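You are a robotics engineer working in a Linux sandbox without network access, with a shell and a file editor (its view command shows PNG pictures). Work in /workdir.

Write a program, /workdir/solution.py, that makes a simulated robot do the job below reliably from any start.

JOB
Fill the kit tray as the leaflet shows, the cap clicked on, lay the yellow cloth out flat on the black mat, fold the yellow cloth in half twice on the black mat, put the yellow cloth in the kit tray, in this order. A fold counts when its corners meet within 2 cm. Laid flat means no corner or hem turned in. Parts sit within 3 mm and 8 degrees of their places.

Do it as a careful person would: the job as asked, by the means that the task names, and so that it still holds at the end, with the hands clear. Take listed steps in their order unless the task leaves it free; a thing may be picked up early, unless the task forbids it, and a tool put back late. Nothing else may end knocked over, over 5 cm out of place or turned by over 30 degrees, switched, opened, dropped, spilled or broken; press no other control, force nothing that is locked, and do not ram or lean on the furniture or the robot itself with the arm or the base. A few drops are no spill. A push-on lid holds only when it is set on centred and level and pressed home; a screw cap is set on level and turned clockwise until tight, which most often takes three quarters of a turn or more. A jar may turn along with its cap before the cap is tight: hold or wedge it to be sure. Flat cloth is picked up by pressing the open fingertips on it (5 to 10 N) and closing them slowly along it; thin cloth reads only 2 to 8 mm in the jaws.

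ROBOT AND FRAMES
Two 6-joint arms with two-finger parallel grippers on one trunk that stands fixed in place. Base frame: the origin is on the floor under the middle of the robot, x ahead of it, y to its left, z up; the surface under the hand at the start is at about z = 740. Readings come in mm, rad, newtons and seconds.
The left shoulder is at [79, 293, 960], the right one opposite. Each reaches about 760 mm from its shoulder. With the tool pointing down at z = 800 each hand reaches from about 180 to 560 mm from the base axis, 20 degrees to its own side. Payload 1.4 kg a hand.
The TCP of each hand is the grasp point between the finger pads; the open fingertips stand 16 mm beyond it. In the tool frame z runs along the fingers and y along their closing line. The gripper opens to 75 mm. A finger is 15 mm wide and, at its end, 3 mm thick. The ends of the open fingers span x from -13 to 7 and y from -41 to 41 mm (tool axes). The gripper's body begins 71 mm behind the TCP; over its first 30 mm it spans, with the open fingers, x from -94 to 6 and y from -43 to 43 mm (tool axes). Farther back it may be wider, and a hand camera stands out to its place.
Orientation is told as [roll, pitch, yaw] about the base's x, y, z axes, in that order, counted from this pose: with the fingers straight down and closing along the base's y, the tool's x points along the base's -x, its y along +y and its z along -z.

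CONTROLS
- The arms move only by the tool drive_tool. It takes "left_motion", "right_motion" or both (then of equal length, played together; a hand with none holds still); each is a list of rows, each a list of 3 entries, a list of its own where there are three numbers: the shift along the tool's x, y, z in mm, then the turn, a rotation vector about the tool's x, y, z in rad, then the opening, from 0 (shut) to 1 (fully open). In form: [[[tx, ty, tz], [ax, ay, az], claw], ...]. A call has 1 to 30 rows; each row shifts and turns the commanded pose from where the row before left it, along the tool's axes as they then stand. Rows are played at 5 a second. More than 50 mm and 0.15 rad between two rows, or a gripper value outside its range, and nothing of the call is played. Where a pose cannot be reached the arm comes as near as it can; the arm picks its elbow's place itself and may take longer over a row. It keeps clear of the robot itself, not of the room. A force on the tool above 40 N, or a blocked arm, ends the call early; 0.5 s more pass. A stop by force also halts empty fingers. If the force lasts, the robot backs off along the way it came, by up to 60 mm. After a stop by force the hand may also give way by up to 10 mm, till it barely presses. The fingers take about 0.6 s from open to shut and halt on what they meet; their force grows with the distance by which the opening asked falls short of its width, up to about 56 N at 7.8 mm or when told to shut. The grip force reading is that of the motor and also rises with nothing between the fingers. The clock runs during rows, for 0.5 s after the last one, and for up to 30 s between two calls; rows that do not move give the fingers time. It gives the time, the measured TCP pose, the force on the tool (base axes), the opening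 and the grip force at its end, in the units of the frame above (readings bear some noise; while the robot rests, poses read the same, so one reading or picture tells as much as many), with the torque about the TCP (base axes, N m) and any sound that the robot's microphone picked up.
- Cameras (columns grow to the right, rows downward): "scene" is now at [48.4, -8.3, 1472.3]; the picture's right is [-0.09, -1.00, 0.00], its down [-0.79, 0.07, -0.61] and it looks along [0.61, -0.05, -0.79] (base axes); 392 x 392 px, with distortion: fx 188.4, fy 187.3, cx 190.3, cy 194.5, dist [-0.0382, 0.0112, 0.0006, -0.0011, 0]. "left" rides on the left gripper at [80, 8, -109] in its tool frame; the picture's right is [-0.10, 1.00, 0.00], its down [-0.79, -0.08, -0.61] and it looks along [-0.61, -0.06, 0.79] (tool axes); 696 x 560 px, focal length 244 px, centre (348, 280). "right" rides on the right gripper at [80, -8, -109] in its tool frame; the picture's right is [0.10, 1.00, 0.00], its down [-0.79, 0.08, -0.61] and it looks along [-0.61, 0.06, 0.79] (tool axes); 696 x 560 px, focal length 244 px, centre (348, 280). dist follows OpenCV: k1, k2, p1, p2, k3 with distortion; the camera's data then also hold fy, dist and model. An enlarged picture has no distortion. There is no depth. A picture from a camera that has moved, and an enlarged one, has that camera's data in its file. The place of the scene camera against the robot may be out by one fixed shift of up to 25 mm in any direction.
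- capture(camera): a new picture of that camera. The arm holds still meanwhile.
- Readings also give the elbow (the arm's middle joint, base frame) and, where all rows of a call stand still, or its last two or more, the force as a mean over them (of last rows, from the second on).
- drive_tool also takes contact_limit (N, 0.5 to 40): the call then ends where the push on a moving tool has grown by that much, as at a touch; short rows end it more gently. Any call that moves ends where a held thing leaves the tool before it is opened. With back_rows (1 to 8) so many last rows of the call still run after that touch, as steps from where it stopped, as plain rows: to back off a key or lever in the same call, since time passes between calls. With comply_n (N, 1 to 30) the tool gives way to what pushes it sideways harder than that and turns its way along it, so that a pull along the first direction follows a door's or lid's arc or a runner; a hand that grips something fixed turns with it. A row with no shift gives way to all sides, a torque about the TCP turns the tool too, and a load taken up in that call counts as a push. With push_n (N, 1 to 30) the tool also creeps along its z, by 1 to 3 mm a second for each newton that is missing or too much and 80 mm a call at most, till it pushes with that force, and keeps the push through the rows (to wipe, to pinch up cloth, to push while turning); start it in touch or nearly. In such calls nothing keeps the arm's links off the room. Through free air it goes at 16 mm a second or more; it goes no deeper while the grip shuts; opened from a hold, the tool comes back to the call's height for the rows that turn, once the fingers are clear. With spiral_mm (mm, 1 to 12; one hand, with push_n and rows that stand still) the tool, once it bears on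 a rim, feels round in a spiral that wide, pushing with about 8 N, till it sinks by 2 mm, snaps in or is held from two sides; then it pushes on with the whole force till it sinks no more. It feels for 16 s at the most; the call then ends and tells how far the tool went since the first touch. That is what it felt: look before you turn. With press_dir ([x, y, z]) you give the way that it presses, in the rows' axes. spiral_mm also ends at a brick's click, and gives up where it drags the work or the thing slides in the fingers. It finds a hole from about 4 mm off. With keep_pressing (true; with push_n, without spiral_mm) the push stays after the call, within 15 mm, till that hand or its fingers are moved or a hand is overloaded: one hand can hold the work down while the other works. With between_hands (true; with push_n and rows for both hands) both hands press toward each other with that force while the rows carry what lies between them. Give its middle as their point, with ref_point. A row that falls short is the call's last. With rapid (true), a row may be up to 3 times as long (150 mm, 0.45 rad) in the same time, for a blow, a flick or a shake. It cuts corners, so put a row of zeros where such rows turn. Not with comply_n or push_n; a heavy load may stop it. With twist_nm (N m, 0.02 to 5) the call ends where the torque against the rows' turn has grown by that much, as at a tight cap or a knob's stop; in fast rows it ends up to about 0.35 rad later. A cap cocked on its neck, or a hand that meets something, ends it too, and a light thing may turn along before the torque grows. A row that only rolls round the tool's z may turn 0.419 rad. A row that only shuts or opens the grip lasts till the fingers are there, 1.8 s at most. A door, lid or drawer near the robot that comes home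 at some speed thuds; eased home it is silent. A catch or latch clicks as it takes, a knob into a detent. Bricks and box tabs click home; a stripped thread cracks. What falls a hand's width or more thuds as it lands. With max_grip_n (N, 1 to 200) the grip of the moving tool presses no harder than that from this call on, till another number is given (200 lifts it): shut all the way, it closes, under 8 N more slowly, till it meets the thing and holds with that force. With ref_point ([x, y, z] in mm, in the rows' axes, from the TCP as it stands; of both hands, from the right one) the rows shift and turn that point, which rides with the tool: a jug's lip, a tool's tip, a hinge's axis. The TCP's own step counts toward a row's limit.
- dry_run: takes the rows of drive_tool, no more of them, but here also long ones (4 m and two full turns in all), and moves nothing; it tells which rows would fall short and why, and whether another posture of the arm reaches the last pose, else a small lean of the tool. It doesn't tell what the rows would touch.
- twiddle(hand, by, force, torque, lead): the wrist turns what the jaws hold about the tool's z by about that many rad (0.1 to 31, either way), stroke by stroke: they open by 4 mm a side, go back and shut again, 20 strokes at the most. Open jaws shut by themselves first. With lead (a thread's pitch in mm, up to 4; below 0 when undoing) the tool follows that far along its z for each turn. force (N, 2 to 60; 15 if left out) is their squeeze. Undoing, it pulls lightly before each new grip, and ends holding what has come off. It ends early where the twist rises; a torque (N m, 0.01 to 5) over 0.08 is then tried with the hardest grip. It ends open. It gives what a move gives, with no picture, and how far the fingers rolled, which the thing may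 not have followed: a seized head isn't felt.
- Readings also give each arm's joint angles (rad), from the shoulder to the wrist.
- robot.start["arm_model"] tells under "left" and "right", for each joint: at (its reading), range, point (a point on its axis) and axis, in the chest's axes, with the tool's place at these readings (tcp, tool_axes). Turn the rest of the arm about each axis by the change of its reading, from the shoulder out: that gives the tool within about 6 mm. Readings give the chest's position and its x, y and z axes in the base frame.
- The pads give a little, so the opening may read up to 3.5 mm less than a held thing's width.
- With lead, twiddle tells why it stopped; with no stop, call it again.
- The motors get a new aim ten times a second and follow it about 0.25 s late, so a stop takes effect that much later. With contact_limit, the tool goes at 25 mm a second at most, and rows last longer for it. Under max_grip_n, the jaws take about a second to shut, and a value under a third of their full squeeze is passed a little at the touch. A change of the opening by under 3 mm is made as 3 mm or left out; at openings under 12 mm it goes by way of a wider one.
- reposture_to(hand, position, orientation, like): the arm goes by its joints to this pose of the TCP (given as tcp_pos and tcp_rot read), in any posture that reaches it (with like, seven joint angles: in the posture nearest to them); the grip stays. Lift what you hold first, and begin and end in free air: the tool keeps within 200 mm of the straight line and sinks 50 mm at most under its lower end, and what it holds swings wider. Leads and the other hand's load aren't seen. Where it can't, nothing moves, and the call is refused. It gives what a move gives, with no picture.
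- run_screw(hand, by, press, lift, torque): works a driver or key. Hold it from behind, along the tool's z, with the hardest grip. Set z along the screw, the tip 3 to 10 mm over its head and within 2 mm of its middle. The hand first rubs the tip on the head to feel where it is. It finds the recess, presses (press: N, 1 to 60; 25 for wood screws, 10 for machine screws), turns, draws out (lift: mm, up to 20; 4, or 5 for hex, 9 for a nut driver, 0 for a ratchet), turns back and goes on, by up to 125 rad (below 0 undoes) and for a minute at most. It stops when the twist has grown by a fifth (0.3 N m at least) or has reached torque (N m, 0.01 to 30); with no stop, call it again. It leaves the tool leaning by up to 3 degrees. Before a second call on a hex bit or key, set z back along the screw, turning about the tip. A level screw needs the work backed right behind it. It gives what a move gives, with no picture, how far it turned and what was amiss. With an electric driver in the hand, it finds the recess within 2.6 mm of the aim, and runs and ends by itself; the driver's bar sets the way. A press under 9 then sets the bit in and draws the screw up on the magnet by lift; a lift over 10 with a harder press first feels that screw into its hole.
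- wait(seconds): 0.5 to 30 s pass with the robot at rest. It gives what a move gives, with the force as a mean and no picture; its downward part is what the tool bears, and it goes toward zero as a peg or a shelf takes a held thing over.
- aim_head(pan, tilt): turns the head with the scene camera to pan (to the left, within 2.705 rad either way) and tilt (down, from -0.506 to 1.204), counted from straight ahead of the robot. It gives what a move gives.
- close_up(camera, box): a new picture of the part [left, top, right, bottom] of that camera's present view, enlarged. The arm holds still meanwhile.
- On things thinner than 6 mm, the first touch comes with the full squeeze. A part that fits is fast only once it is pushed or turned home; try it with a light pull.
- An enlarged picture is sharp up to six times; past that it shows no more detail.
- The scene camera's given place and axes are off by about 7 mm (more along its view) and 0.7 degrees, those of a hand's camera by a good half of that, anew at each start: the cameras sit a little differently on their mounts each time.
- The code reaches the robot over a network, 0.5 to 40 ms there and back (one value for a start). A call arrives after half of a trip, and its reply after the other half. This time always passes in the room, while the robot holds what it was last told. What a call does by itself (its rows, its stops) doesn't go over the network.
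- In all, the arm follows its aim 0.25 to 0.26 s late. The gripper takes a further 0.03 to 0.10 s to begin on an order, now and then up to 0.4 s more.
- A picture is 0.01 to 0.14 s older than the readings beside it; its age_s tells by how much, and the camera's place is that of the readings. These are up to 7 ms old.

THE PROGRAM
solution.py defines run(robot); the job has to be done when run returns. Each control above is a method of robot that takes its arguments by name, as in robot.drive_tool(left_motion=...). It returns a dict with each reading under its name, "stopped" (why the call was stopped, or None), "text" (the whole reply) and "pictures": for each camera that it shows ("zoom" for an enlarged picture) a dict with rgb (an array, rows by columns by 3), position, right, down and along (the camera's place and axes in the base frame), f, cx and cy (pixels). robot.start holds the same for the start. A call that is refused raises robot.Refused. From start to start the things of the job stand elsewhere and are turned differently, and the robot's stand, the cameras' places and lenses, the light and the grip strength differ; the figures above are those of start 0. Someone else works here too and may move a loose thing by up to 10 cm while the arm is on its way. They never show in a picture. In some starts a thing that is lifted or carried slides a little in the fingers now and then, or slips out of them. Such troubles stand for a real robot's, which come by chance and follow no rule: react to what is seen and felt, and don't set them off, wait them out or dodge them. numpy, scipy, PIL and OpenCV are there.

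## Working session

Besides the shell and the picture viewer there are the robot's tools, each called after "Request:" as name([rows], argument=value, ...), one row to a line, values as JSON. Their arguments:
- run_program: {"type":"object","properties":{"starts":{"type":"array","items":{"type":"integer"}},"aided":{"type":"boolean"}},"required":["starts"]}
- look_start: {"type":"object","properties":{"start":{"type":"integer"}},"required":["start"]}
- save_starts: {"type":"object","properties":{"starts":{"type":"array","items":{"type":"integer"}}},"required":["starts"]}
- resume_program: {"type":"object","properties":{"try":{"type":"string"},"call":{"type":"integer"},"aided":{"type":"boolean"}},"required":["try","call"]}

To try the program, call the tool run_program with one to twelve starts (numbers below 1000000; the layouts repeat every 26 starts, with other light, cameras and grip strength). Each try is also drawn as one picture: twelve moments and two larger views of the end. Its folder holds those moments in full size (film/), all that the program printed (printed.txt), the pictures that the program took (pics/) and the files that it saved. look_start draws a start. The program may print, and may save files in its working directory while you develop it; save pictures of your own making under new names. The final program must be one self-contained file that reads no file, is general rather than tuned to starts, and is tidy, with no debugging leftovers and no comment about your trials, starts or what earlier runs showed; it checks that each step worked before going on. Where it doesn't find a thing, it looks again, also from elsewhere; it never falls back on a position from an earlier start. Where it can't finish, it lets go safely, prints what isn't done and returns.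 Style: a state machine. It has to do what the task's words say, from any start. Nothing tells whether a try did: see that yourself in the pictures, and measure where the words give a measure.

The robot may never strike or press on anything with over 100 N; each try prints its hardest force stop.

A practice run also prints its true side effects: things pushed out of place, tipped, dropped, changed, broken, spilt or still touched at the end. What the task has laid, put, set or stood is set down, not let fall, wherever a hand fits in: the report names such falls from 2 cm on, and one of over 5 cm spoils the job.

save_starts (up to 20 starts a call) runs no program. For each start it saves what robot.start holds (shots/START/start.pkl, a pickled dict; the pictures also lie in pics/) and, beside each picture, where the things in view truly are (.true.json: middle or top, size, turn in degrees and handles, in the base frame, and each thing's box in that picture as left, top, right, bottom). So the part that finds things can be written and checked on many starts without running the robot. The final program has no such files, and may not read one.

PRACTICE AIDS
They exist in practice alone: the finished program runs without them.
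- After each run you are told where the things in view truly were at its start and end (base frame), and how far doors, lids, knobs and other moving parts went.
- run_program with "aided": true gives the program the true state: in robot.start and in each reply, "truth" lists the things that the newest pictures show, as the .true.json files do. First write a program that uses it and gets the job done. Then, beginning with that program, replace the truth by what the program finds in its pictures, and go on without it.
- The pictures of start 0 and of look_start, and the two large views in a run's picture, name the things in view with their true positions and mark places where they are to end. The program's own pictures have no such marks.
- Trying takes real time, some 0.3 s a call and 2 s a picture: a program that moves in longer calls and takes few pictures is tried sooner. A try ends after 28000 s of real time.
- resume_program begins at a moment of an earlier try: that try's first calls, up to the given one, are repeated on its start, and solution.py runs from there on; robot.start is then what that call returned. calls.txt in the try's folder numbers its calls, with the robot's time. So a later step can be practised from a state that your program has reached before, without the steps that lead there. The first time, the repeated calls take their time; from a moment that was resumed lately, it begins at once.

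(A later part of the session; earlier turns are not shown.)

```bash
cd /workdir && cat src/59_parts.py
```

```text
# ---------------------------------------------------------------- handling the parts

class Hold:
    """A way for an arm to hold a part: the hand's axes, and the TCP's place against the part's foot."""

    def __init__(self, arm, part, pose, axes, offset):
        self.arm, self.part, self.pose, self.axes, self.offset = arm, part, pose, axes, offset


class PartHands:
    """Picks up the parts, stands them on the bench, and puts them in their places."""

    TILTS = np.r_[np.arange(-9, 11) * 0.1, 1.1, 1.15, 1.2, 1.23]
    STAND_OFF = 70.0

    def __init__(self, rig, bench):
        self.rig, self.bench = rig, bench
        self.part = self.inside = None

    def holds(self, arm, part, pose, rise):
        """For each tilt of the hand against the part: the cost (inf if there is none), axes and offset of the best hold."""
        foot, axis = pose
        swings = np.arange(-9, 10) * 0.2 if axis[2] > 0.7 else np.zeros(2)
        facings = at(towards(heading(foot[:2] - arm.base) + swings), -TABLE_Z) if axis[2] > 0.7 else np.array([UP, -UP])
        tilts = self.TILTS[:, None, None]
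        x, z = -facings * np.cos(tilts) - axis * np.sin(tilts), facings * np.sin(tilts) - axis * np.cos(tilts)
        axes = np.stack([x, np.cross(z, x), z], -1)
        # The fingertips stay above the foam; the flattest holds, for far parts, take them high up and by the fingertips.
        along = (3 if part is CAP else Tray.FOAM - Tray.FLOOR + 5) + TIP * np.cos(tilts) + 10 * np.abs(np.sin(tilts))
        position = foot + np.where(tilts > 1.05, axis * min(part.height - 10, 60) - z * 9, axis * along)
        position = position + UP * np.maximum(tcp_for(at([0, 0], 3), axes) - position, 0)
        outward = at(unit(foot[:2] - arm.base), -TABLE_Z) * np.where(tilts > 1.05, 2, 6)
        stations = np.array([position + outward, position + outward + UP * rise, position - z * self.STAND_OFF])
        room = arm.rough_joints(stations, axes)[1].min(0)
        good, clear = room > 0.08, np.zeros(room.shape)
        ignore = (part.name, "foam", "near rim", "far rim") + ("spray",) * (part is CAP and rise > 30)
        clear[good] = self.rig.clearance(stations[:, good], axes[good], ignore, skim=8, gap=2 * part.radius + 22).min(0)
        cost = 0.06 * swings ** 2 + 0.04 / np.maximum(room, 0.01) + 3 / np.maximum(clear, 0.1)
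        cost = np.where(good & (clear > 5), cost, np.inf)
        best = np.arange(len(cost)), self.rig.varied(cost).argmin(1)
        return cost[best] + 0.5 * (self.TILTS - 0.25) ** 2, axes[best], position[best] - foot

    def plan(self, part, source, target, rise):
        """The cost and the holds at both ends for taking a part from one pose to another with one hand."""
        best = (np.inf, None, None)
        for arm in self.rig.arms:
            ends = [self.holds(arm, part, source, 25), self.holds(arm, part, target, rise)]
            cost = ends[0][0] + ends[1][0]
            i = self.rig.varied(cost).argmin()
            if cost[i] < best[0]:
                best = (cost[i], *(Hold(arm, part, pose, end[1][i], end[2][i]) for pose, end in zip((source, target), ends)))
        return best

    def seat_cost(self, part, tray):
        """How awkward it is, at best, to put the part in its place in a tray that stands so."""
        return min(self.holds(arm, part, tray.seat(part), 40)[0].min() for arm in self.rig.arms)

    def free_spots(self, part):
        """Places on and behind the mat where a part can stand well apart from everything else."""
        spots = self.rig.mat.world(np.stack(grid(np.arange(-110, 241, 50), np.arange(-150, 151, 50)), -1))
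        gaps = [norm(np.maximum(np.abs(frame.local(spots)) - half, 0))
                for name, (frame, half, _) in self.rig.obstacles.items() if name != part.name]
        gaps.append(norm(spots[:, None] - self.bench.cloth).min(1))
        return spots[np.min(gaps, 0) > 50]

    def plan_relay(self, part, spots, target):
        """Like plan, by way of that one of the spots from which the part is best taken on to the target."""
        source, best = self.bench.poses[part], (np.inf, None, None)
        for xy in spots:
            cost, *holds = self.plan(part, source, (at(xy), UP), 25)
            if cost < 2 * best[0]:
                cost = 0.3 * cost + min(self.plan(part, (at(xy), UP), target, 40)[0], 10 + norm(xy - target[0][:2]) / 100)
                best = min(best, (cost + norm(xy - source[0][:2]) / 3000, *holds), key=lambda option: option[0])
        return best

    def sight(self, hold):
        """Look at the part from before it; its pose, or None."""
        arm, part = hold.arm, hold.part
        around = np.vstack([part.hull(*hold.pose) + np.r_[offset, 0] for offset in box_corners([18, 18])])
        return (self.bench.spot(part, self.rig.hand_zoom(arm, around), hold.pose[0], 35)
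                or self.bench.spot(part, self.rig.hand_view(arm), hold.pose[0]))

    def pick(self, hold):
        """True if the hand has lifted the part."""
        rig, arm, part, axes = self.rig, hold.arm, hold.part, hold.axes
        back, opening = axes[:, 2] * self.STAND_OFF, (2 * part.radius + 22) / FULL_GAP
        rig.park(rig.other(arm))
        rig.swing({arm: rig.joint_path(arm, [(hold.pose[0] + hold.offset - back, axes)])[0]}, claws={arm: opening})
        pose = self.sight(hold)
        log('   sight', part.name, pose and (pose[0] - hold.pose[0]).round(1))
        if pose is None or norm(pose[0] - hold.pose[0]) > 20 or pose[1] @ hold.pose[1] < 0.97:
            return False
        position = pose[0] + hold.offset
        position = next((position - axes[:, 2] * short for short in (0, 3) if arm.reach((position - axes[:, 2] * short, axes), 0.03) is not None),
                        position - axes[:, 2] * 6)
        rig.line(arm, (position - back * 0.7, axes), (position - back * 0.2, axes), step=12)
        rig.line(arm, (position, axes), step=7)
        rig.settle(arm, within=3)
        rig.grip({arm: 0}, 7, max_grip_n=30)
        hand = arm.pose
        log('   gap', arm.gap, 'miss', (hand[0] - position).round(1))
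        self.part = part
        if abs(arm.gap - 2 * part.radius + 1) > 4:
            self.release(arm)
            return False
        self.bench.put(part, None)
        self.take_in(arm, ((pose[0] - hand[0]) @ hand[1] * [1, 0, 1], unit(pose[1] @ hand[1] * [1, 0, 1])))
        return rig.shift(arm, UP * 25, step=8)

    def take_in(self, arm, inside):
        """Note the part's pose in the tool's axes."""
        self.inside, arm.load = inside, self.part.balls(*inside)

    def held(self, hand):
        return hand[0] + hand[1] @ self.inside[0], hand[1] @ self.inside[1]

    def hand_for(self, axes, pose):
        """The hand's pose, with about these axes, that brings the held part to this pose."""
        axis = axes @ self.inside[1]
        axes = rot(unit(np.cross(axis, pose[1])) * np.arccos(np.clip(axis @ pose[1], -1, 1))) @ axes
        return pose[0] - axes @ self.inside[0], axes

    def measure(self, arm, part):
        """See how the part sits in the fingers; gives the picture, or None if the part is not there."""
        view = self.rig.hand_zoom(arm, part.hull(*self.held(arm.pose)), 20)
        hand, (foot, axis) = view.hand, self.inside
        grip = -(foot @ axis)

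        def pose(x):
            turned = rot([x[4], x[3], 0]) @ axis
            return hand[0] + hand[1] @ (foot + (axis - turned) * grip + x[:3]), hand[1] @ turned

        slips = np.array([np.r_[axis * down + np.cross([0, 1, 0], axis) * out, turn, 0]
                          for down, out, turn in zip(*grid(np.arange(-6, 19, 3), np.arange(-6, 7, 3), np.arange(-3, 4) * 0.1))])
        scores = part.scores(view, *map(np.array, zip(*map(pose, slips))))
        fits = [part.fit(view, lambda x: pose(slip + x), [2.5, 0.4, 2.5, 0.03, 0.005], 4) for slip in (np.zeros(5), slips[scores.argmax()])]
        (seen, direction), share = fits[int(fits[1][1] > fits[0][1] + 0.15)]
        log('   in hand', ((seen - hand[0]) @ hand[1] - foot).round(1), np.degrees(np.cross(axis, direction @ hand[1])).round(1), [round(f[1], 2) for f in fits]); SNAP(view, part.name)
        if share < 0.4:
            return None
        self.take_in(arm, ((seen - hand[0]) @ hand[1], direction @ hand[1]))
        return view

    def release(self, arm):
        rig = self.rig
        arm.relax()
        rig.grip({arm: arm.claw}, 1)
        rig.grip({arm: (2 * self.part.radius + 20) / FULL_GAP}, 4, max_grip_n=200)
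        self.part, arm.load = None, np.empty((0, 4))
        position, axes = arm.goal
        rig.line(arm, (position - axes[:, 2] * self.STAND_OFF, axes), step=12)

    def bring(self, hold, height):
        """Carry the part to this height above its new place; False if it was lost on the way."""
        rig, arm = self.rig, hold.arm
        rig.swing({arm: rig.joint_path(arm, [self.hand_for(hold.axes, (hold.pose[0] + UP * height, hold.pose[1]))])[0]}, step=25)
        return arm.gap > 2 * hold.part.radius - 6

    def set_down(self, hold):
        rig, arm, part = self.rig, hold.arm, hold.part
        if not self.bring(hold, 25):
            return False
        self.measure(arm, part)
        rig.line(arm, self.hand_for(hold.axes, (hold.pose[0] + UP * 8, hold.pose[1])), step=8)
        rig.line(arm, self.hand_for(hold.axes, (hold.pose[0] - UP * 5, hold.pose[1])), step=3)
        self.bench.put(part, (at(self.held(arm.pose)[0]), hold.pose[1]))
        self.release(arm)
        return True

    def put_aside(self, arm):
        """Stand the held part on the nearest free spot that the hand can serve."""
        self.rig.lift(arm, 25)
        position, axes = arm.pose
        for xy in sorted(self.free_spots(self.part), key=lambda spot: norm(spot - position[:2])):
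            for turn in heading(xy - arm.base) - heading(axes[:2, 2] - axes[:2, 0]) + np.array([0, 0.5, -0.5, 1, -1]):
                there, turned = self.hand_for(rot_z(turn) @ axes, (at(xy), UP))
                stations = there + np.array([0 * UP, UP * 30, -turned[:, 2] * self.STAND_OFF])
                if self.rig.allows(arm, stations, np.array([turned] * 3), clear=4, skim=8).all():
                    return self.set_down(Hold(arm, self.part, (at(xy), UP), turned, None))
        return False

    def mouth(self, arm, part):
        """The middle of the rim that the held part has to pass, as the hand's camera shows it, or None."""
        rig, tray = self.rig, self.bench.tray
        if part is CAP:
            foot, axis = self.bench.poses[SPRAY]
            view = rig.hand_zoom(arm, SPRAY.hull(foot + axis * 12, axis))
            view.hide(CAP.hull(*self.held(view.hand)))
            view.hide(at(foot[:2] + box_corners([19, 19]), 18), 0)
            (seen, axis), share = SPRAY.fit(view, lambda x: (foot + x[:3], rot([x[3], x[4], 0]) @ UP), [6, 6, 3, 0.015, 0.015], 8)
            log('   spray', (seen - foot).round(1), np.degrees(axis[:2]).round(1), round(share, 2)); SNAP(view)
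            return seen + axis * COLLAR if share > 0.4 else None
        view = rig.hand_zoom(arm, tray.foam_corners())
        for other, place in [(part, self.held(view.hand)), *self.bench.poses.items()]:
            view.hide(other.hull(*place), 3)
        seen, rise, share = tray.fitted(view, 10, 3)
        log('   hole', (seen.hole(part.name) - tray.hole(part.name)).round(1), round(rise, 1), round(share, 2)); SNAP(view)
        return at(seen.hole(part.name), Tray.FOAM + rise) if share > 0.35 else None

    def landing(self, q, arm, height):
        """Where the held part's foot comes to a height if the shoulder alone lowers it, and how each joint moves that point."""
        position, tool, axes, points = arm.true_chain(q)
        foot = self.held((position, tool))[0]
        slopes = np.cross(axes, foot - points)
        fall = slopes[1] / slopes[1, 2]
        return foot + fall * (height - foot[2]), (slopes - np.outer(slopes[:, 2], fall))[:, :2], slopes[1, 2]

    def hover(self, hold, mouth, height):
        """Come down to this height, to where the shoulder alone would lower the part on to the mouth."""
        arm = hold.arm
        point = mouth + UP * height
        point = point + mouth - self.landing(self.rig.joint_path(arm, [self.hand_for(hold.axes, (point, UP))])[0], arm, mouth[2])[0]
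        above, low = (self.hand_for(hold.axes, (point + UP * rise, UP)) for rise in (8, 0))
        self.rig.line(arm, *[above] * (arm.reach(above, 0.0) is not None), low, step=5)

    def dip(self, arm, mouth, depth):
        """Line the part up over the mouth and lower it by the shoulder alone; True once it is in by this depth."""
        rig = self.rig
        for n in range(16):
            point, slopes, _ = self.landing(arm.q, arm, mouth[2])
            turns = np.zeros(6)
            turns[[0, 3]] = np.linalg.solve(slopes[[0, 3]].T, (mouth - point)[:2])
            turns *= np.abs(turns) * norm(slopes) > 0.5 + 0.02 * n
            if not turns.any():
                break
            arm.nudge(turns)
            rig.grip({arm: arm.claw}, 1)
        point, _, lever = self.landing(arm.q, arm, mouth[2])
        log('   lined up', n, (point - mouth)[:2].round(1), 'height', round(self.held(arm.pose)[0][2] - mouth[2], 1))
        start = np.r_[arm.aim[0], arm.q[1], arm.aim[2:]]
        height = self.held(arm.pose)[0][2] - mouth[2]
        for below in np.arange(depth - 2, depth + 13, 3.5):
            end = start - np.eye(6)[1] * (height + below) / lever
            rig.play({arm: np.linspace(arm.aim, end, 2 + int(abs((end - arm.aim)[1] * lever) / 4))[1:]})
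            if self.held(arm.pose)[0][2] < mouth[2] - depth:
                break
        log('   dipped', below, (self.held(arm.pose)[0] - mouth).round(1), arm.force); TRUTH(G['part'])
        return self.held(arm.pose)[0][2] < mouth[2] - depth

    def gauge(self, arm, part):
        """With the part resting on the rim, its distance from the camera can be told exactly."""
        mouth, view = self.mouth(arm, part), self.measure(arm, part)
        if mouth is None or view is None:
            return False
        foot = self.held(view.hand)[0]
        ray = foot + unit((view.position - foot) * [1, 1, 0]) * part.radius - view.position
        foot = foot + ray * np.clip((mouth[2] - foot[2]) / ray[2], -0.06, 0.06)
        log('   by touch', (foot - mouth).round(1), 'moved', (foot - self.held(view.hand)[0]).round(1))
        self.take_in(arm, ((foot - view.hand[0]) @ view.hand[1], self.inside[1]))
        return True

    def insert(self, hold):
        """Set the part lightly on its hole, or the cap on the spray, with a better aim each time, until it goes home."""
        rig, arm, part = self.rig, hold.arm, hold.part
        G['part'] = part
        depth, height = (COLLAR - CAP_SEAT, 18) if part is CAP else (Tray.FOAM - Tray.FLOOR, 8)
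        if not self.bring(hold, depth + height + 10) or self.measure(arm, part) is None:
            return False
        for lead in (0, 0, 0, 1.2, -1.2, 0, 2.2, -2.2, 0):
            mouth = self.mouth(arm, part)
            if mouth is not None:
                self.hover(hold, mouth, height)
                mouth = self.mouth(arm, part)
            if mouth is None:
                return False
            mouth = mouth + unit((mouth - arm.camera(arm.pose)[0]) * [1, 1, 0]) * lead
            if part is CAP:
                self.dip(arm, mouth + UP * 10, 1)
            if self.dip(arm, mouth, 4) and self.press_home(arm, part, mouth[2] - depth):
                self.bench.put(part, self.bench.seat(part))
                self.release(arm)
                return True
            found = self.gauge(arm, part)
            arm.relax()
            rig.lift(arm, height + 10 + max(mouth[2] - self.held(arm.pose)[0][2], 0))
            if not found:
                return False
        return False

    def press_home(self, arm, part, level):
        """True if the part goes down to its seat; the cap is pressed until it snaps on."""
        rig, snaps = self.rig, self.rig.snaps
        arm.relax()
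        rig.shift(arm, UP * (level - 2 - self.held(arm.pose)[0][2]), step=4)
        log('   in', round(self.held(arm.pose)[0][2] - level, 1), arm.force, rig.snaps - snaps)
        for force in (6, 10, 15, 22) if part is CAP else (3, 6):
            if rig.snaps > snaps or part is not CAP and self.held(arm.pose)[0][2] < level + 2.5:
                break
            rig.play({arm: np.linspace(arm.aim, arm.q + arm.give(arm.q, -UP * force), 4)[1:]})
            log('   pressed', force, round(self.held(arm.pose)[0][2] - level, 1), arm.force, rig.snaps - snaps)
        TRUTH(part)
        return rig.snaps > snaps if part is CAP else self.held(arm.pose)[0][2] < level + 8


class Drag:
    """A way for an arm to slide the tray to a target, holding it by a wall of its bed."""

    WALLS = ([([x, y], np.pi / 2) for x in (-92.5, 92.5) for y in (-95, -65, -35, -5)]
             + [([x, -122.5], 0.0) for x in (-60, -20, 20, 60)])
    OPENING = 30.0

    def __init__(self, rig, bench, target):
        self.rig, self.target, self.cost, tray = rig, target, np.inf, bench.tray
        self.trays = [Tray(tray.xy + (target.xy - tray.xy) * share, tray.yaw + wrap(target.yaw - tray.yaw) * share)
                      for share in np.linspace(0, 1, 6)]
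        index, turns, tilts = grid(range(len(self.WALLS)), [0, np.pi], np.arange(-8, 9) * 0.1)
        spots, along = (np.array(values)[index] for values in zip(*self.WALLS))
        axes = np.array([hand_axes(tray.yaw + along + turns, tilts) for tray in self.trays])
        positions = tcp_for(np.array([at(tray.world(spots), 13) for tray in self.trays]), axes)
        loose = [part.name for part in PARTS if not part.name in rig.obstacles or (np.abs(tray.local(rig.obstacles[part.name][0].xy)) > Tray.HALF).any()]
        clear = np.minimum(rig.clearance(positions[0], axes[0], ["bed", "near rim", "far rim", "end rim"] + loose, skim=10, gap=self.OPENING),
                           rig.clearance(positions[-1], axes[-1], [*tray.obstacles(), *(part.name for part in PARTS)], skim=10, gap=self.OPENING))
        for arm in rig.arms:
            room = np.minimum(*(arm.rough_joints(positions - axes[..., 2] * back, axes)[1].min(0) for back in (-8, 60)))
            cost = np.where((room > 0.1) & (clear > 8), 0.5 * tilts ** 2 + 0.08 / np.maximum(room, 0.01) + 3 / np.maximum(clear, 1), np.inf)
            cost += np.maximum(45 - norm(tray.world(spots)[:, None] - bench.cloth).min(1), 0) / 30
            if cost.min() < self.cost:
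                self.cost, self.arm = cost.min(), arm
                self.poses = list(zip(positions[:, cost.argmin()], axes[:, cost.argmin()]))

    def sweeps(self, part, xy):
        """Whether the tray or the hand would come near the part if it stood at these places."""
        balls = Arm.hand_balls(self.OPENING)
        centres = np.vstack([position + balls[:, :3] @ axes.T for position, axes in self.poses])
        beyond = np.stack(np.broadcast_arrays(norm(xy[..., None, :] - centres[:, :2]) - part.radius, centres[:, 2] - TABLE_Z - part.height), -1)
        by_hand = (norm(np.maximum(beyond, 0)) - np.tile(balls[:, 3], len(self.poses))).min(-1)
        by_tray = np.min([norm(np.maximum(np.abs(tray.local(xy)) - Tray.HALF, 0)) for tray in self.trays], 0) - part.radius
        return np.minimum(by_hand, by_tray) < 22

    def run(self):
        """True if the hand got hold of the wall and slid it all the way."""
        rig, arm = self.rig, self.arm
        position, axes = self.poses[0]
        rig.park(rig.other(arm))
        rig.swing({arm: rig.joint_path(arm, [(position - axes[:, 2] * 60, axes)])[0]}, claws={arm: self.OPENING / FULL_GAP})
        view = rig.hand_zoom(arm, self.trays[0].foam_corners())
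        seen, _, share = self.trays[0].fitted(view, 12, 3)
        offset = seen.world(self.trays[0].local(position)) - position[:2]
        log('   tray seen', offset.round(1), round(share, 2)); SNAP(view)
        if norm(offset) > 15 and share > 0.35:
            return False
        rig.line(arm, (position, axes), step=8)
        rig.settle(arm, within=3)
        rig.grip({arm: 0}, 7, max_grip_n=45)
        log('   wall', arm.gap, (arm.pose[0] - position).round(1))
        done = 2 < arm.gap < 9 and rig.line(arm, *self.poses[1:], step=8)
        arm.relax()
        rig.grip({arm: self.OPENING / FULL_GAP}, max_grip_n=200)
        rig.shift(arm, -arm.goal[1][:, 2] * 60, step=12)
        return done
```

```bash
cd /workdir && cat src/80_job.py
```

```text
# ---------------------------------------------------------------- the job, as a state machine

class Job:
    """Each state is a method that does one step, checks it, and names the next state."""

    STEPS = 160             # how many steps the job may take
    PATIENCE = 12           # how many of them may go wrong in a row

    def __init__(self, robot):
        self.rig = Rig(robot)
        self.bench = self.parts = self.cloth = self.home = self.stand = None
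        self.sheet = self.fold = self.facing = None
        self.troubles, self.clearings, self.widest, self.towed = 0, 0, 0.0, False
        self.begin("flatten")

    def run(self, state="calibrate"):
        reason = "it takes too many steps"
        for _ in range(self.STEPS):
            log('STATE', state, self.rig.reply["clock"], round(time.process_time()), round(time.time() - G.setdefault('t0', time.time())))
            try:
                following = getattr(self, state)()
                self.troubles *= state in ("survey", "flatten")
            except Exception as trouble:
                log('TROUBLE', trouble, *([] if isinstance(trouble, Trouble) else [__import__('traceback').format_exc()[-600:]]))
                following, self.troubles = "survey" if self.bench else "calibrate", self.troubles + 1
                self.rig.variety += 0.3
                    self.let_go()
                if self.troubles >= self.PATIENCE:
                    reason = trouble
                    break
            state = following
            if state == "done":
                return
            self.let_go()
        print(f"Stopped in the step '{state}', as {reason}. Not done: {', '.join(self.left_to_do())}.")

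    def left_to_do(self):
        steps = [f"putting the {part.name} in its place" for part in PARTS if not (self.bench and self.bench.seated(part))]
        steps += ["laying the cloth out flat", "folding it twice"] * (self.stage == "flatten")
        return steps + ["putting the cloth in the tray"]

    def let_go(self):
        """Set down what the hands hold, and take them out of the way."""
        rig = self.rig
        if self.cloth is not None:
            self.cloth.let_go()
        for arm in rig.arms:
            arm.relax()
            if len(arm.load) and not (arm.gap > 12 and self.parts.put_aside(arm)):
                self.parts.release(arm)
        rig.park(*rig.arms)

    def calibrate(self):
        rig = self.rig
        rig.park(*rig.arms)
        rig.locate_mat()
        for arm in rig.arms:
            rig.locate_fingers(arm)
            rig.calibrate(arm)
            rig.park(arm)
        self.bench = Bench(rig)
        self.parts, self.cloth = PartHands(rig, self.bench), FoldHands(rig, self.bench)
        return "survey"

    def survey(self):
        """Look where the tray and the loose parts are now."""
        bench = self.bench
        self.rig.park(*self.rig.arms)
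        if not bench.look_at_tray() or not bench.look_at_cloth():
            raise Trouble("the tray or the cloth is not in view")
        bench.check_seats()
        missing = bench.look_for([part for part in PARTS if not bench.seated(part)])
        if missing and self.troubles and self.clearings < 2:
            return "clear"
        if missing:
            raise Trouble(f"the {missing[0].name} is not in view")
        loose = [part for part in PARTS if not bench.seated(part)]
        if not loose:
            if self.home and bench.tray.is_at(self.home):
                self.home = None
            return self.stage if bench.tray.is_at(self.tray_place()) else "place_tray"
        if self.crowded(loose[0]) and self.clearings < 2:
            return "clear"
        return "fetch_tray" if max(self.parts.seat_cost(part, bench.tray) for part in loose) > 0.65 else "fill"

    def crowded(self, part):
        """Whether the cloth lies so near the part that a finger would catch it."""
        xy = self.bench.poses[part][0][:2]
        return cv2.pointPolygonTest(self.bench.cloth.astype(np.float32), tuple(xy), True) > -part.radius - 8

    def clear(self):
        """Draw the cloth away from a part that it may hide, or from the one that is to be picked up next."""
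        bench, mat = self.bench, self.rig.mat
        self.clearings += 1
        if all(part in bench.poses for part in PARTS):
            xy = next(bench.poses[part][0][:2] for part in PARTS if not bench.seated(part))
        else:
            xy = bench.cloth.mean(0) + np.array([100, -100]) @ mat.axes
        plan = self.cloth.plan_clearing(xy); log('   clear', xy, bool(plan))
        if plan is not None:
            self.cloth.shove(*plan)
        return "survey"

    def slide_tray(self, drag):
        """Move one part out of the tray's way or, if there is none, slide the tray; True in that case."""
        bench, parts = self.bench, self.parts
        if drag.cost == np.inf:
            raise Trouble("no hand can slide the tray")
        for part in PARTS:
            if not bench.seated(part) and drag.sweeps(part, bench.poses[part][0][:2]):
                spots = parts.free_spots(part)
                spots = spots[~drag.sweeps(part, spots) & (np.abs(drag.target.local(spots)) > Tray.HALF + 60).any(-1)]
                self.move_part(*parts.plan_relay(part, spots, drag.target.seat(part))[1:], parts.set_down)
                return False
        if not drag.run():
            raise Trouble("the tray did not follow the hand")
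        bench.move_tray(drag.target)
        return True

    def move_part(self, source, target, finish):
        if source is None:
            raise Trouble("no hand can take a part where it has to go")
        log(source.part.name, finish.__name__, source.arm.name, 'tilt', round(np.arccos(-source.axes[2, 2]), 2), target.pose[0].round()); G['arm'] = source.arm
        if not self.parts.pick(source):
            raise Trouble(f"the {source.part.name} was not picked up")
        if not finish(target):
            raise Trouble(f"the {source.part.name} did not get to its place")
        self.rig.variety = 0.0

    def fetch_tray(self):
        """Slide the tray along the bench until the hands reach its holes with ease."""
        rig, tray = self.rig, self.bench.tray
        self.home = self.home or tray
        options = []
        obstacles, rig.obstacles = rig.obstacles, {}
        for offset in np.stack(grid([0, -25], np.arange(-240, 241, 40)), -1):
            target = Tray(tray.xy + offset @ rig.mat.axes, tray.yaw)
            if rig.mat.local(target.hull())[:, 1].max() < 460:
                cost = max(self.parts.seat_cost(part, target) for part in PARTS)
                options.append((cost + norm(offset) / 1000 + 0.1 * (offset[0] != 0), target))
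        rig.obstacles = obstacles
        target = min(options, key=lambda option: option[0])[1]
        log('fetch', rig.mat.local(target.xy) - rig.mat.local(tray.xy))
        if norm(target.xy - tray.xy) < 1:
            return "fill"
        self.slide_tray(Drag(rig, self.bench, target))
        return "survey"

    def fill(self):
        """Put the next part in its place, or nearer to it."""
        bench, parts = self.bench, self.parts
        part, *others = [part for part in PARTS if not bench.seated(part)]
        cost, *holds = parts.plan(part, bench.poses[part], bench.seat(part), 40)
        if cost > 0.85:
            relay_cost, *relay = parts.plan_relay(part, parts.free_spots(part), bench.seat(part))
            log('relay', cost, relay_cost)
            if min(cost, relay_cost) == np.inf and others:
                # Another part stands in the hand's way: the nearest goes first.
                place = bench.poses[part][0]
                other = min(others, key=lambda other: norm(bench.poses[other][0] - place))
                spots = parts.free_spots(other)
                relay_cost, *relay = parts.plan_relay(other, spots[norm(spots - place[:2]) > 280], bench.tray.seat(other))
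            if relay_cost < cost - 0.1:
                self.move_part(*relay, parts.set_down)
                return "survey"
        self.move_part(*holds, parts.insert)
        return "survey"

    def off_mat(self, tray):
        mat = self.rig.mat
        overlap = MAT_HALF[1] + 25 - mat.local(tray.hull())[:, 1].min()
        return tray if overlap < 35 else Tray(tray.xy + mat.axes[1] * overlap, tray.yaw)

    def tray_place(self):
        """Where the filled tray is to stand: where it was found, but off the mat and in reach until the cloth is in it."""
        home = self.home or self.bench.tray
        return home if self.stage == "inspect" else self.stand or self.off_mat(home)

    def place_tray(self):
        self.home = self.home or self.bench.tray
        self.slide_tray(Drag(self.rig, self.bench, self.tray_place()))
        return "survey"

    def look_at_cloth(self, height, yaw):
        self.rig.park(*self.rig.arms)
        if not self.bench.look_at_cloth(height, closely=True):
            raise Trouble("the cloth is not in view")
        self.sheet, self.cloth.untouched = Sheet(self.bench.cloth, yaw), True
        SHOW(self.sheet, name=self.stage)
        return self.sheet

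    def begin(self, stage):
        """Go on to a stage of the cloth's handling, which is taken up again after a trouble."""
        self.stage, self.strokes = stage, 0
        return stage

    def on_mat(self, sheet):
        return (np.abs(self.rig.mat.local(sheet.corners)) < MAT_HALF - 3).all()

    def flatten(self):
        """Choose by the cloth's outline what it needs next to lie flat on the mat."""
        hands, sheet = self.cloth, self.look_at_cloth(3, self.rig.mat.yaw)
        hands.lanes = hands.lanes or hands.find_lanes()
        gained = sheet.area > self.widest + 2500 or sheet.open
        self.widest, self.rig.variety = max(sheet.area, self.widest - 1500), 0.0 if gained else min(self.rig.variety + 0.15, 1.0)
        if (np.abs(self.bench.tray.bed.local(sheet.outline.mean(0))) < 95).all():
            return "take_out"
        if sheet.flat and self.on_mat(sheet):
            return "halve"
        return "smooth" if sheet.open and self.strokes < 4 else "lay_out"

    def smooth(self):
        """Roll out a tucked corner, or press the corners down and square the cloth up."""
        hands, sheet = self.cloth, self.sheet
        self.strokes += 1
        plan = sheet.nicks.max() > 14 and hands.plan_roll(sheet, sheet.nicks.argmax())
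        log('   roll', bool(plan))
        if not plan and (sheet.nicks.max() < 9 or self.strokes == 1):
            plan = hands.plan_smoothing(sheet, hands.lanes[0].place)
        log('   stroke', plan and (round(plan[0], 2), [(self.rig.mat.local(t[0]).round(), (t[-1] - t[0]).round()) for t in plan[1].values()]))
        if not plan:
            return "lay_out"
        hands.hints, hands.tried = [], []
        hands.shove(*plan[1:])
        return "flatten"

    def lay_out(self):
        """Lift the cloth by two of its corners, or by one, and lay it out again."""
        hands, sheet = self.cloth, self.sheet
        self.strokes = 0
        corners = hands.corners_of(sheet, self.bench.views)
        grabs = hands.grabs_of(sheet, corners, self.bench.views[0])
        plan = hands.best_grab(grabs)
        worth, best = plan[0].worth if plan else 0.0, grabs[0].worth if grabs else 0.0
        SHOW2(corners, grabs, plan)
        towing = worth < 0.6 * best and best > 0.2 and not self.towed and not sheet.open and hands.plan_tow(grabs[0])
        self.towed = bool(towing)
        if towing:
            held = hands.tow(*towing)
        elif worth > 0.1:
            held = hands.lay_by_pair(*plan)
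        else:
            beliefs = self.rig.varied([corner.belief for corner in corners])
            trailing = next(filter(None, (hands.plan_trail(corners[i]) for i in np.argsort(-beliefs))), None)
            held = hands.trail(*trailing) if trailing else hands.fetch(sheet.outline.mean(0))
        if not held:
            raise Trouble("the cloth was not held by its corners")
        return "flatten"

    def take_out(self):
        """Bring cloth that lies badly in the tray back on to the mat."""
        bed = self.bench.tray.bed
        del self.rig.obstacles["bed"]
        if not self.cloth.fetch(bed.world(np.clip(bed.local(self.sheet.outline.mean(0)), -50, 50))):
            raise Trouble("the cloth did not come out of the tray")
        return "survey"

    def halve(self):
        """Make the first fold."""
        plan = self.cloth.plan_halving(self.sheet.corners, self.bench.tray.bed)
        if plan is None:
            return "smooth" if self.strokes < 4 else "lay_out"
        self.fold = plan[-1]
        log('   halve', self.rig.mat.local(self.fold.hem.loose).round(), self.fold.hem.along.round(2), self.fold.arm.name, 'turn', round(plan[2], 2))
        if not self.cloth.halve(*plan):
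            raise Trouble("the cloth was not held on its middle line")
        return "quarter"

    def quarter(self):
        """Make the second fold."""
        hem = self.fold.hem
        if not self.cloth.quarter(self.fold):
            raise Trouble("the second fold did not take both layers")
        self.facing = heading(hem.along)
        return self.begin("pack")

    def pack(self):
        """Check the folds, and put the cloth in the tray or shove it to where it can be gripped for that."""
        hands, bed, sheet = self.cloth, self.bench.tray.bed, self.look_at_cloth(5, self.facing)
        if not sheet.quartered or not self.on_mat(sheet) or self.strokes > 7:
            return self.begin("flatten")
        self.strokes, self.facing = self.strokes + 1, sheet.frame.yaw
        ends = self.fold.hem.pad()[1]
        plan = hands.plan_packing(sheet.frame, sheet.corners, ends, bed)
        if plan is None or plan.cost > 0.5 + 0.3 * self.strokes:
            found = hands.plan_shove(sheet.frame, ends, bed)
            log('   shove', plan and round(plan.cost, 2), found and (round(found[0], 2), self.rig.mat.local(found[1].xy), round(wrap(found[1].yaw - sheet.frame.yaw), 2), [a.name for a in found[2][0]]))
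            if found is not None:
                self.facing = found[1].yaw
                hands.shove(*found[2])
                return "pack"
        if plan is None:
            return "turn_tray"
        if hands.deliver(plan):
            self.begin("inspect")
        return "survey"

    def turn_tray(self):
        """Find how the tray has to stand for a hand to lay the folded cloth in it."""
        bench, tray = self.bench, self.bench.tray
        for nearer, turn in ((40, 0), (30, 0.45), (30, 0.8), (30, -0.45), (30, -0.8), (100, 0)):
            stand = self.off_mat(Tray(tray.xy - self.rig.mat.axes[0] * nearer, tray.yaw + turn))
            bench.move_tray(stand)
            found = self.cloth.plan_shove(self.sheet.frame, self.fold.hem.pad()[1], stand.bed)
            bench.move_tray(tray)
            if found and Drag(self.rig, bench, stand).cost < np.inf:
                self.stand = stand; log('   stand', nearer, turn)
                return "place_tray"
        self.begin("flatten")
        raise Trouble("no hand can lay the folded cloth in the tray")

    def inspect(self):
        """Check that the cloth lies folded in the tray."""
        bed = self.bench.tray.bed
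        sheet = self.look_at_cloth(9, bed.yaw)
        log('   bed', bed.local(sheet.corners).round().tolist(), np.abs(bed.local(sheet.outline)).max(0).round())
        return "done" if sheet.area < 21500 and (np.abs(bed.local(sheet.outline)) < 102).all() else self.begin("flatten")
```

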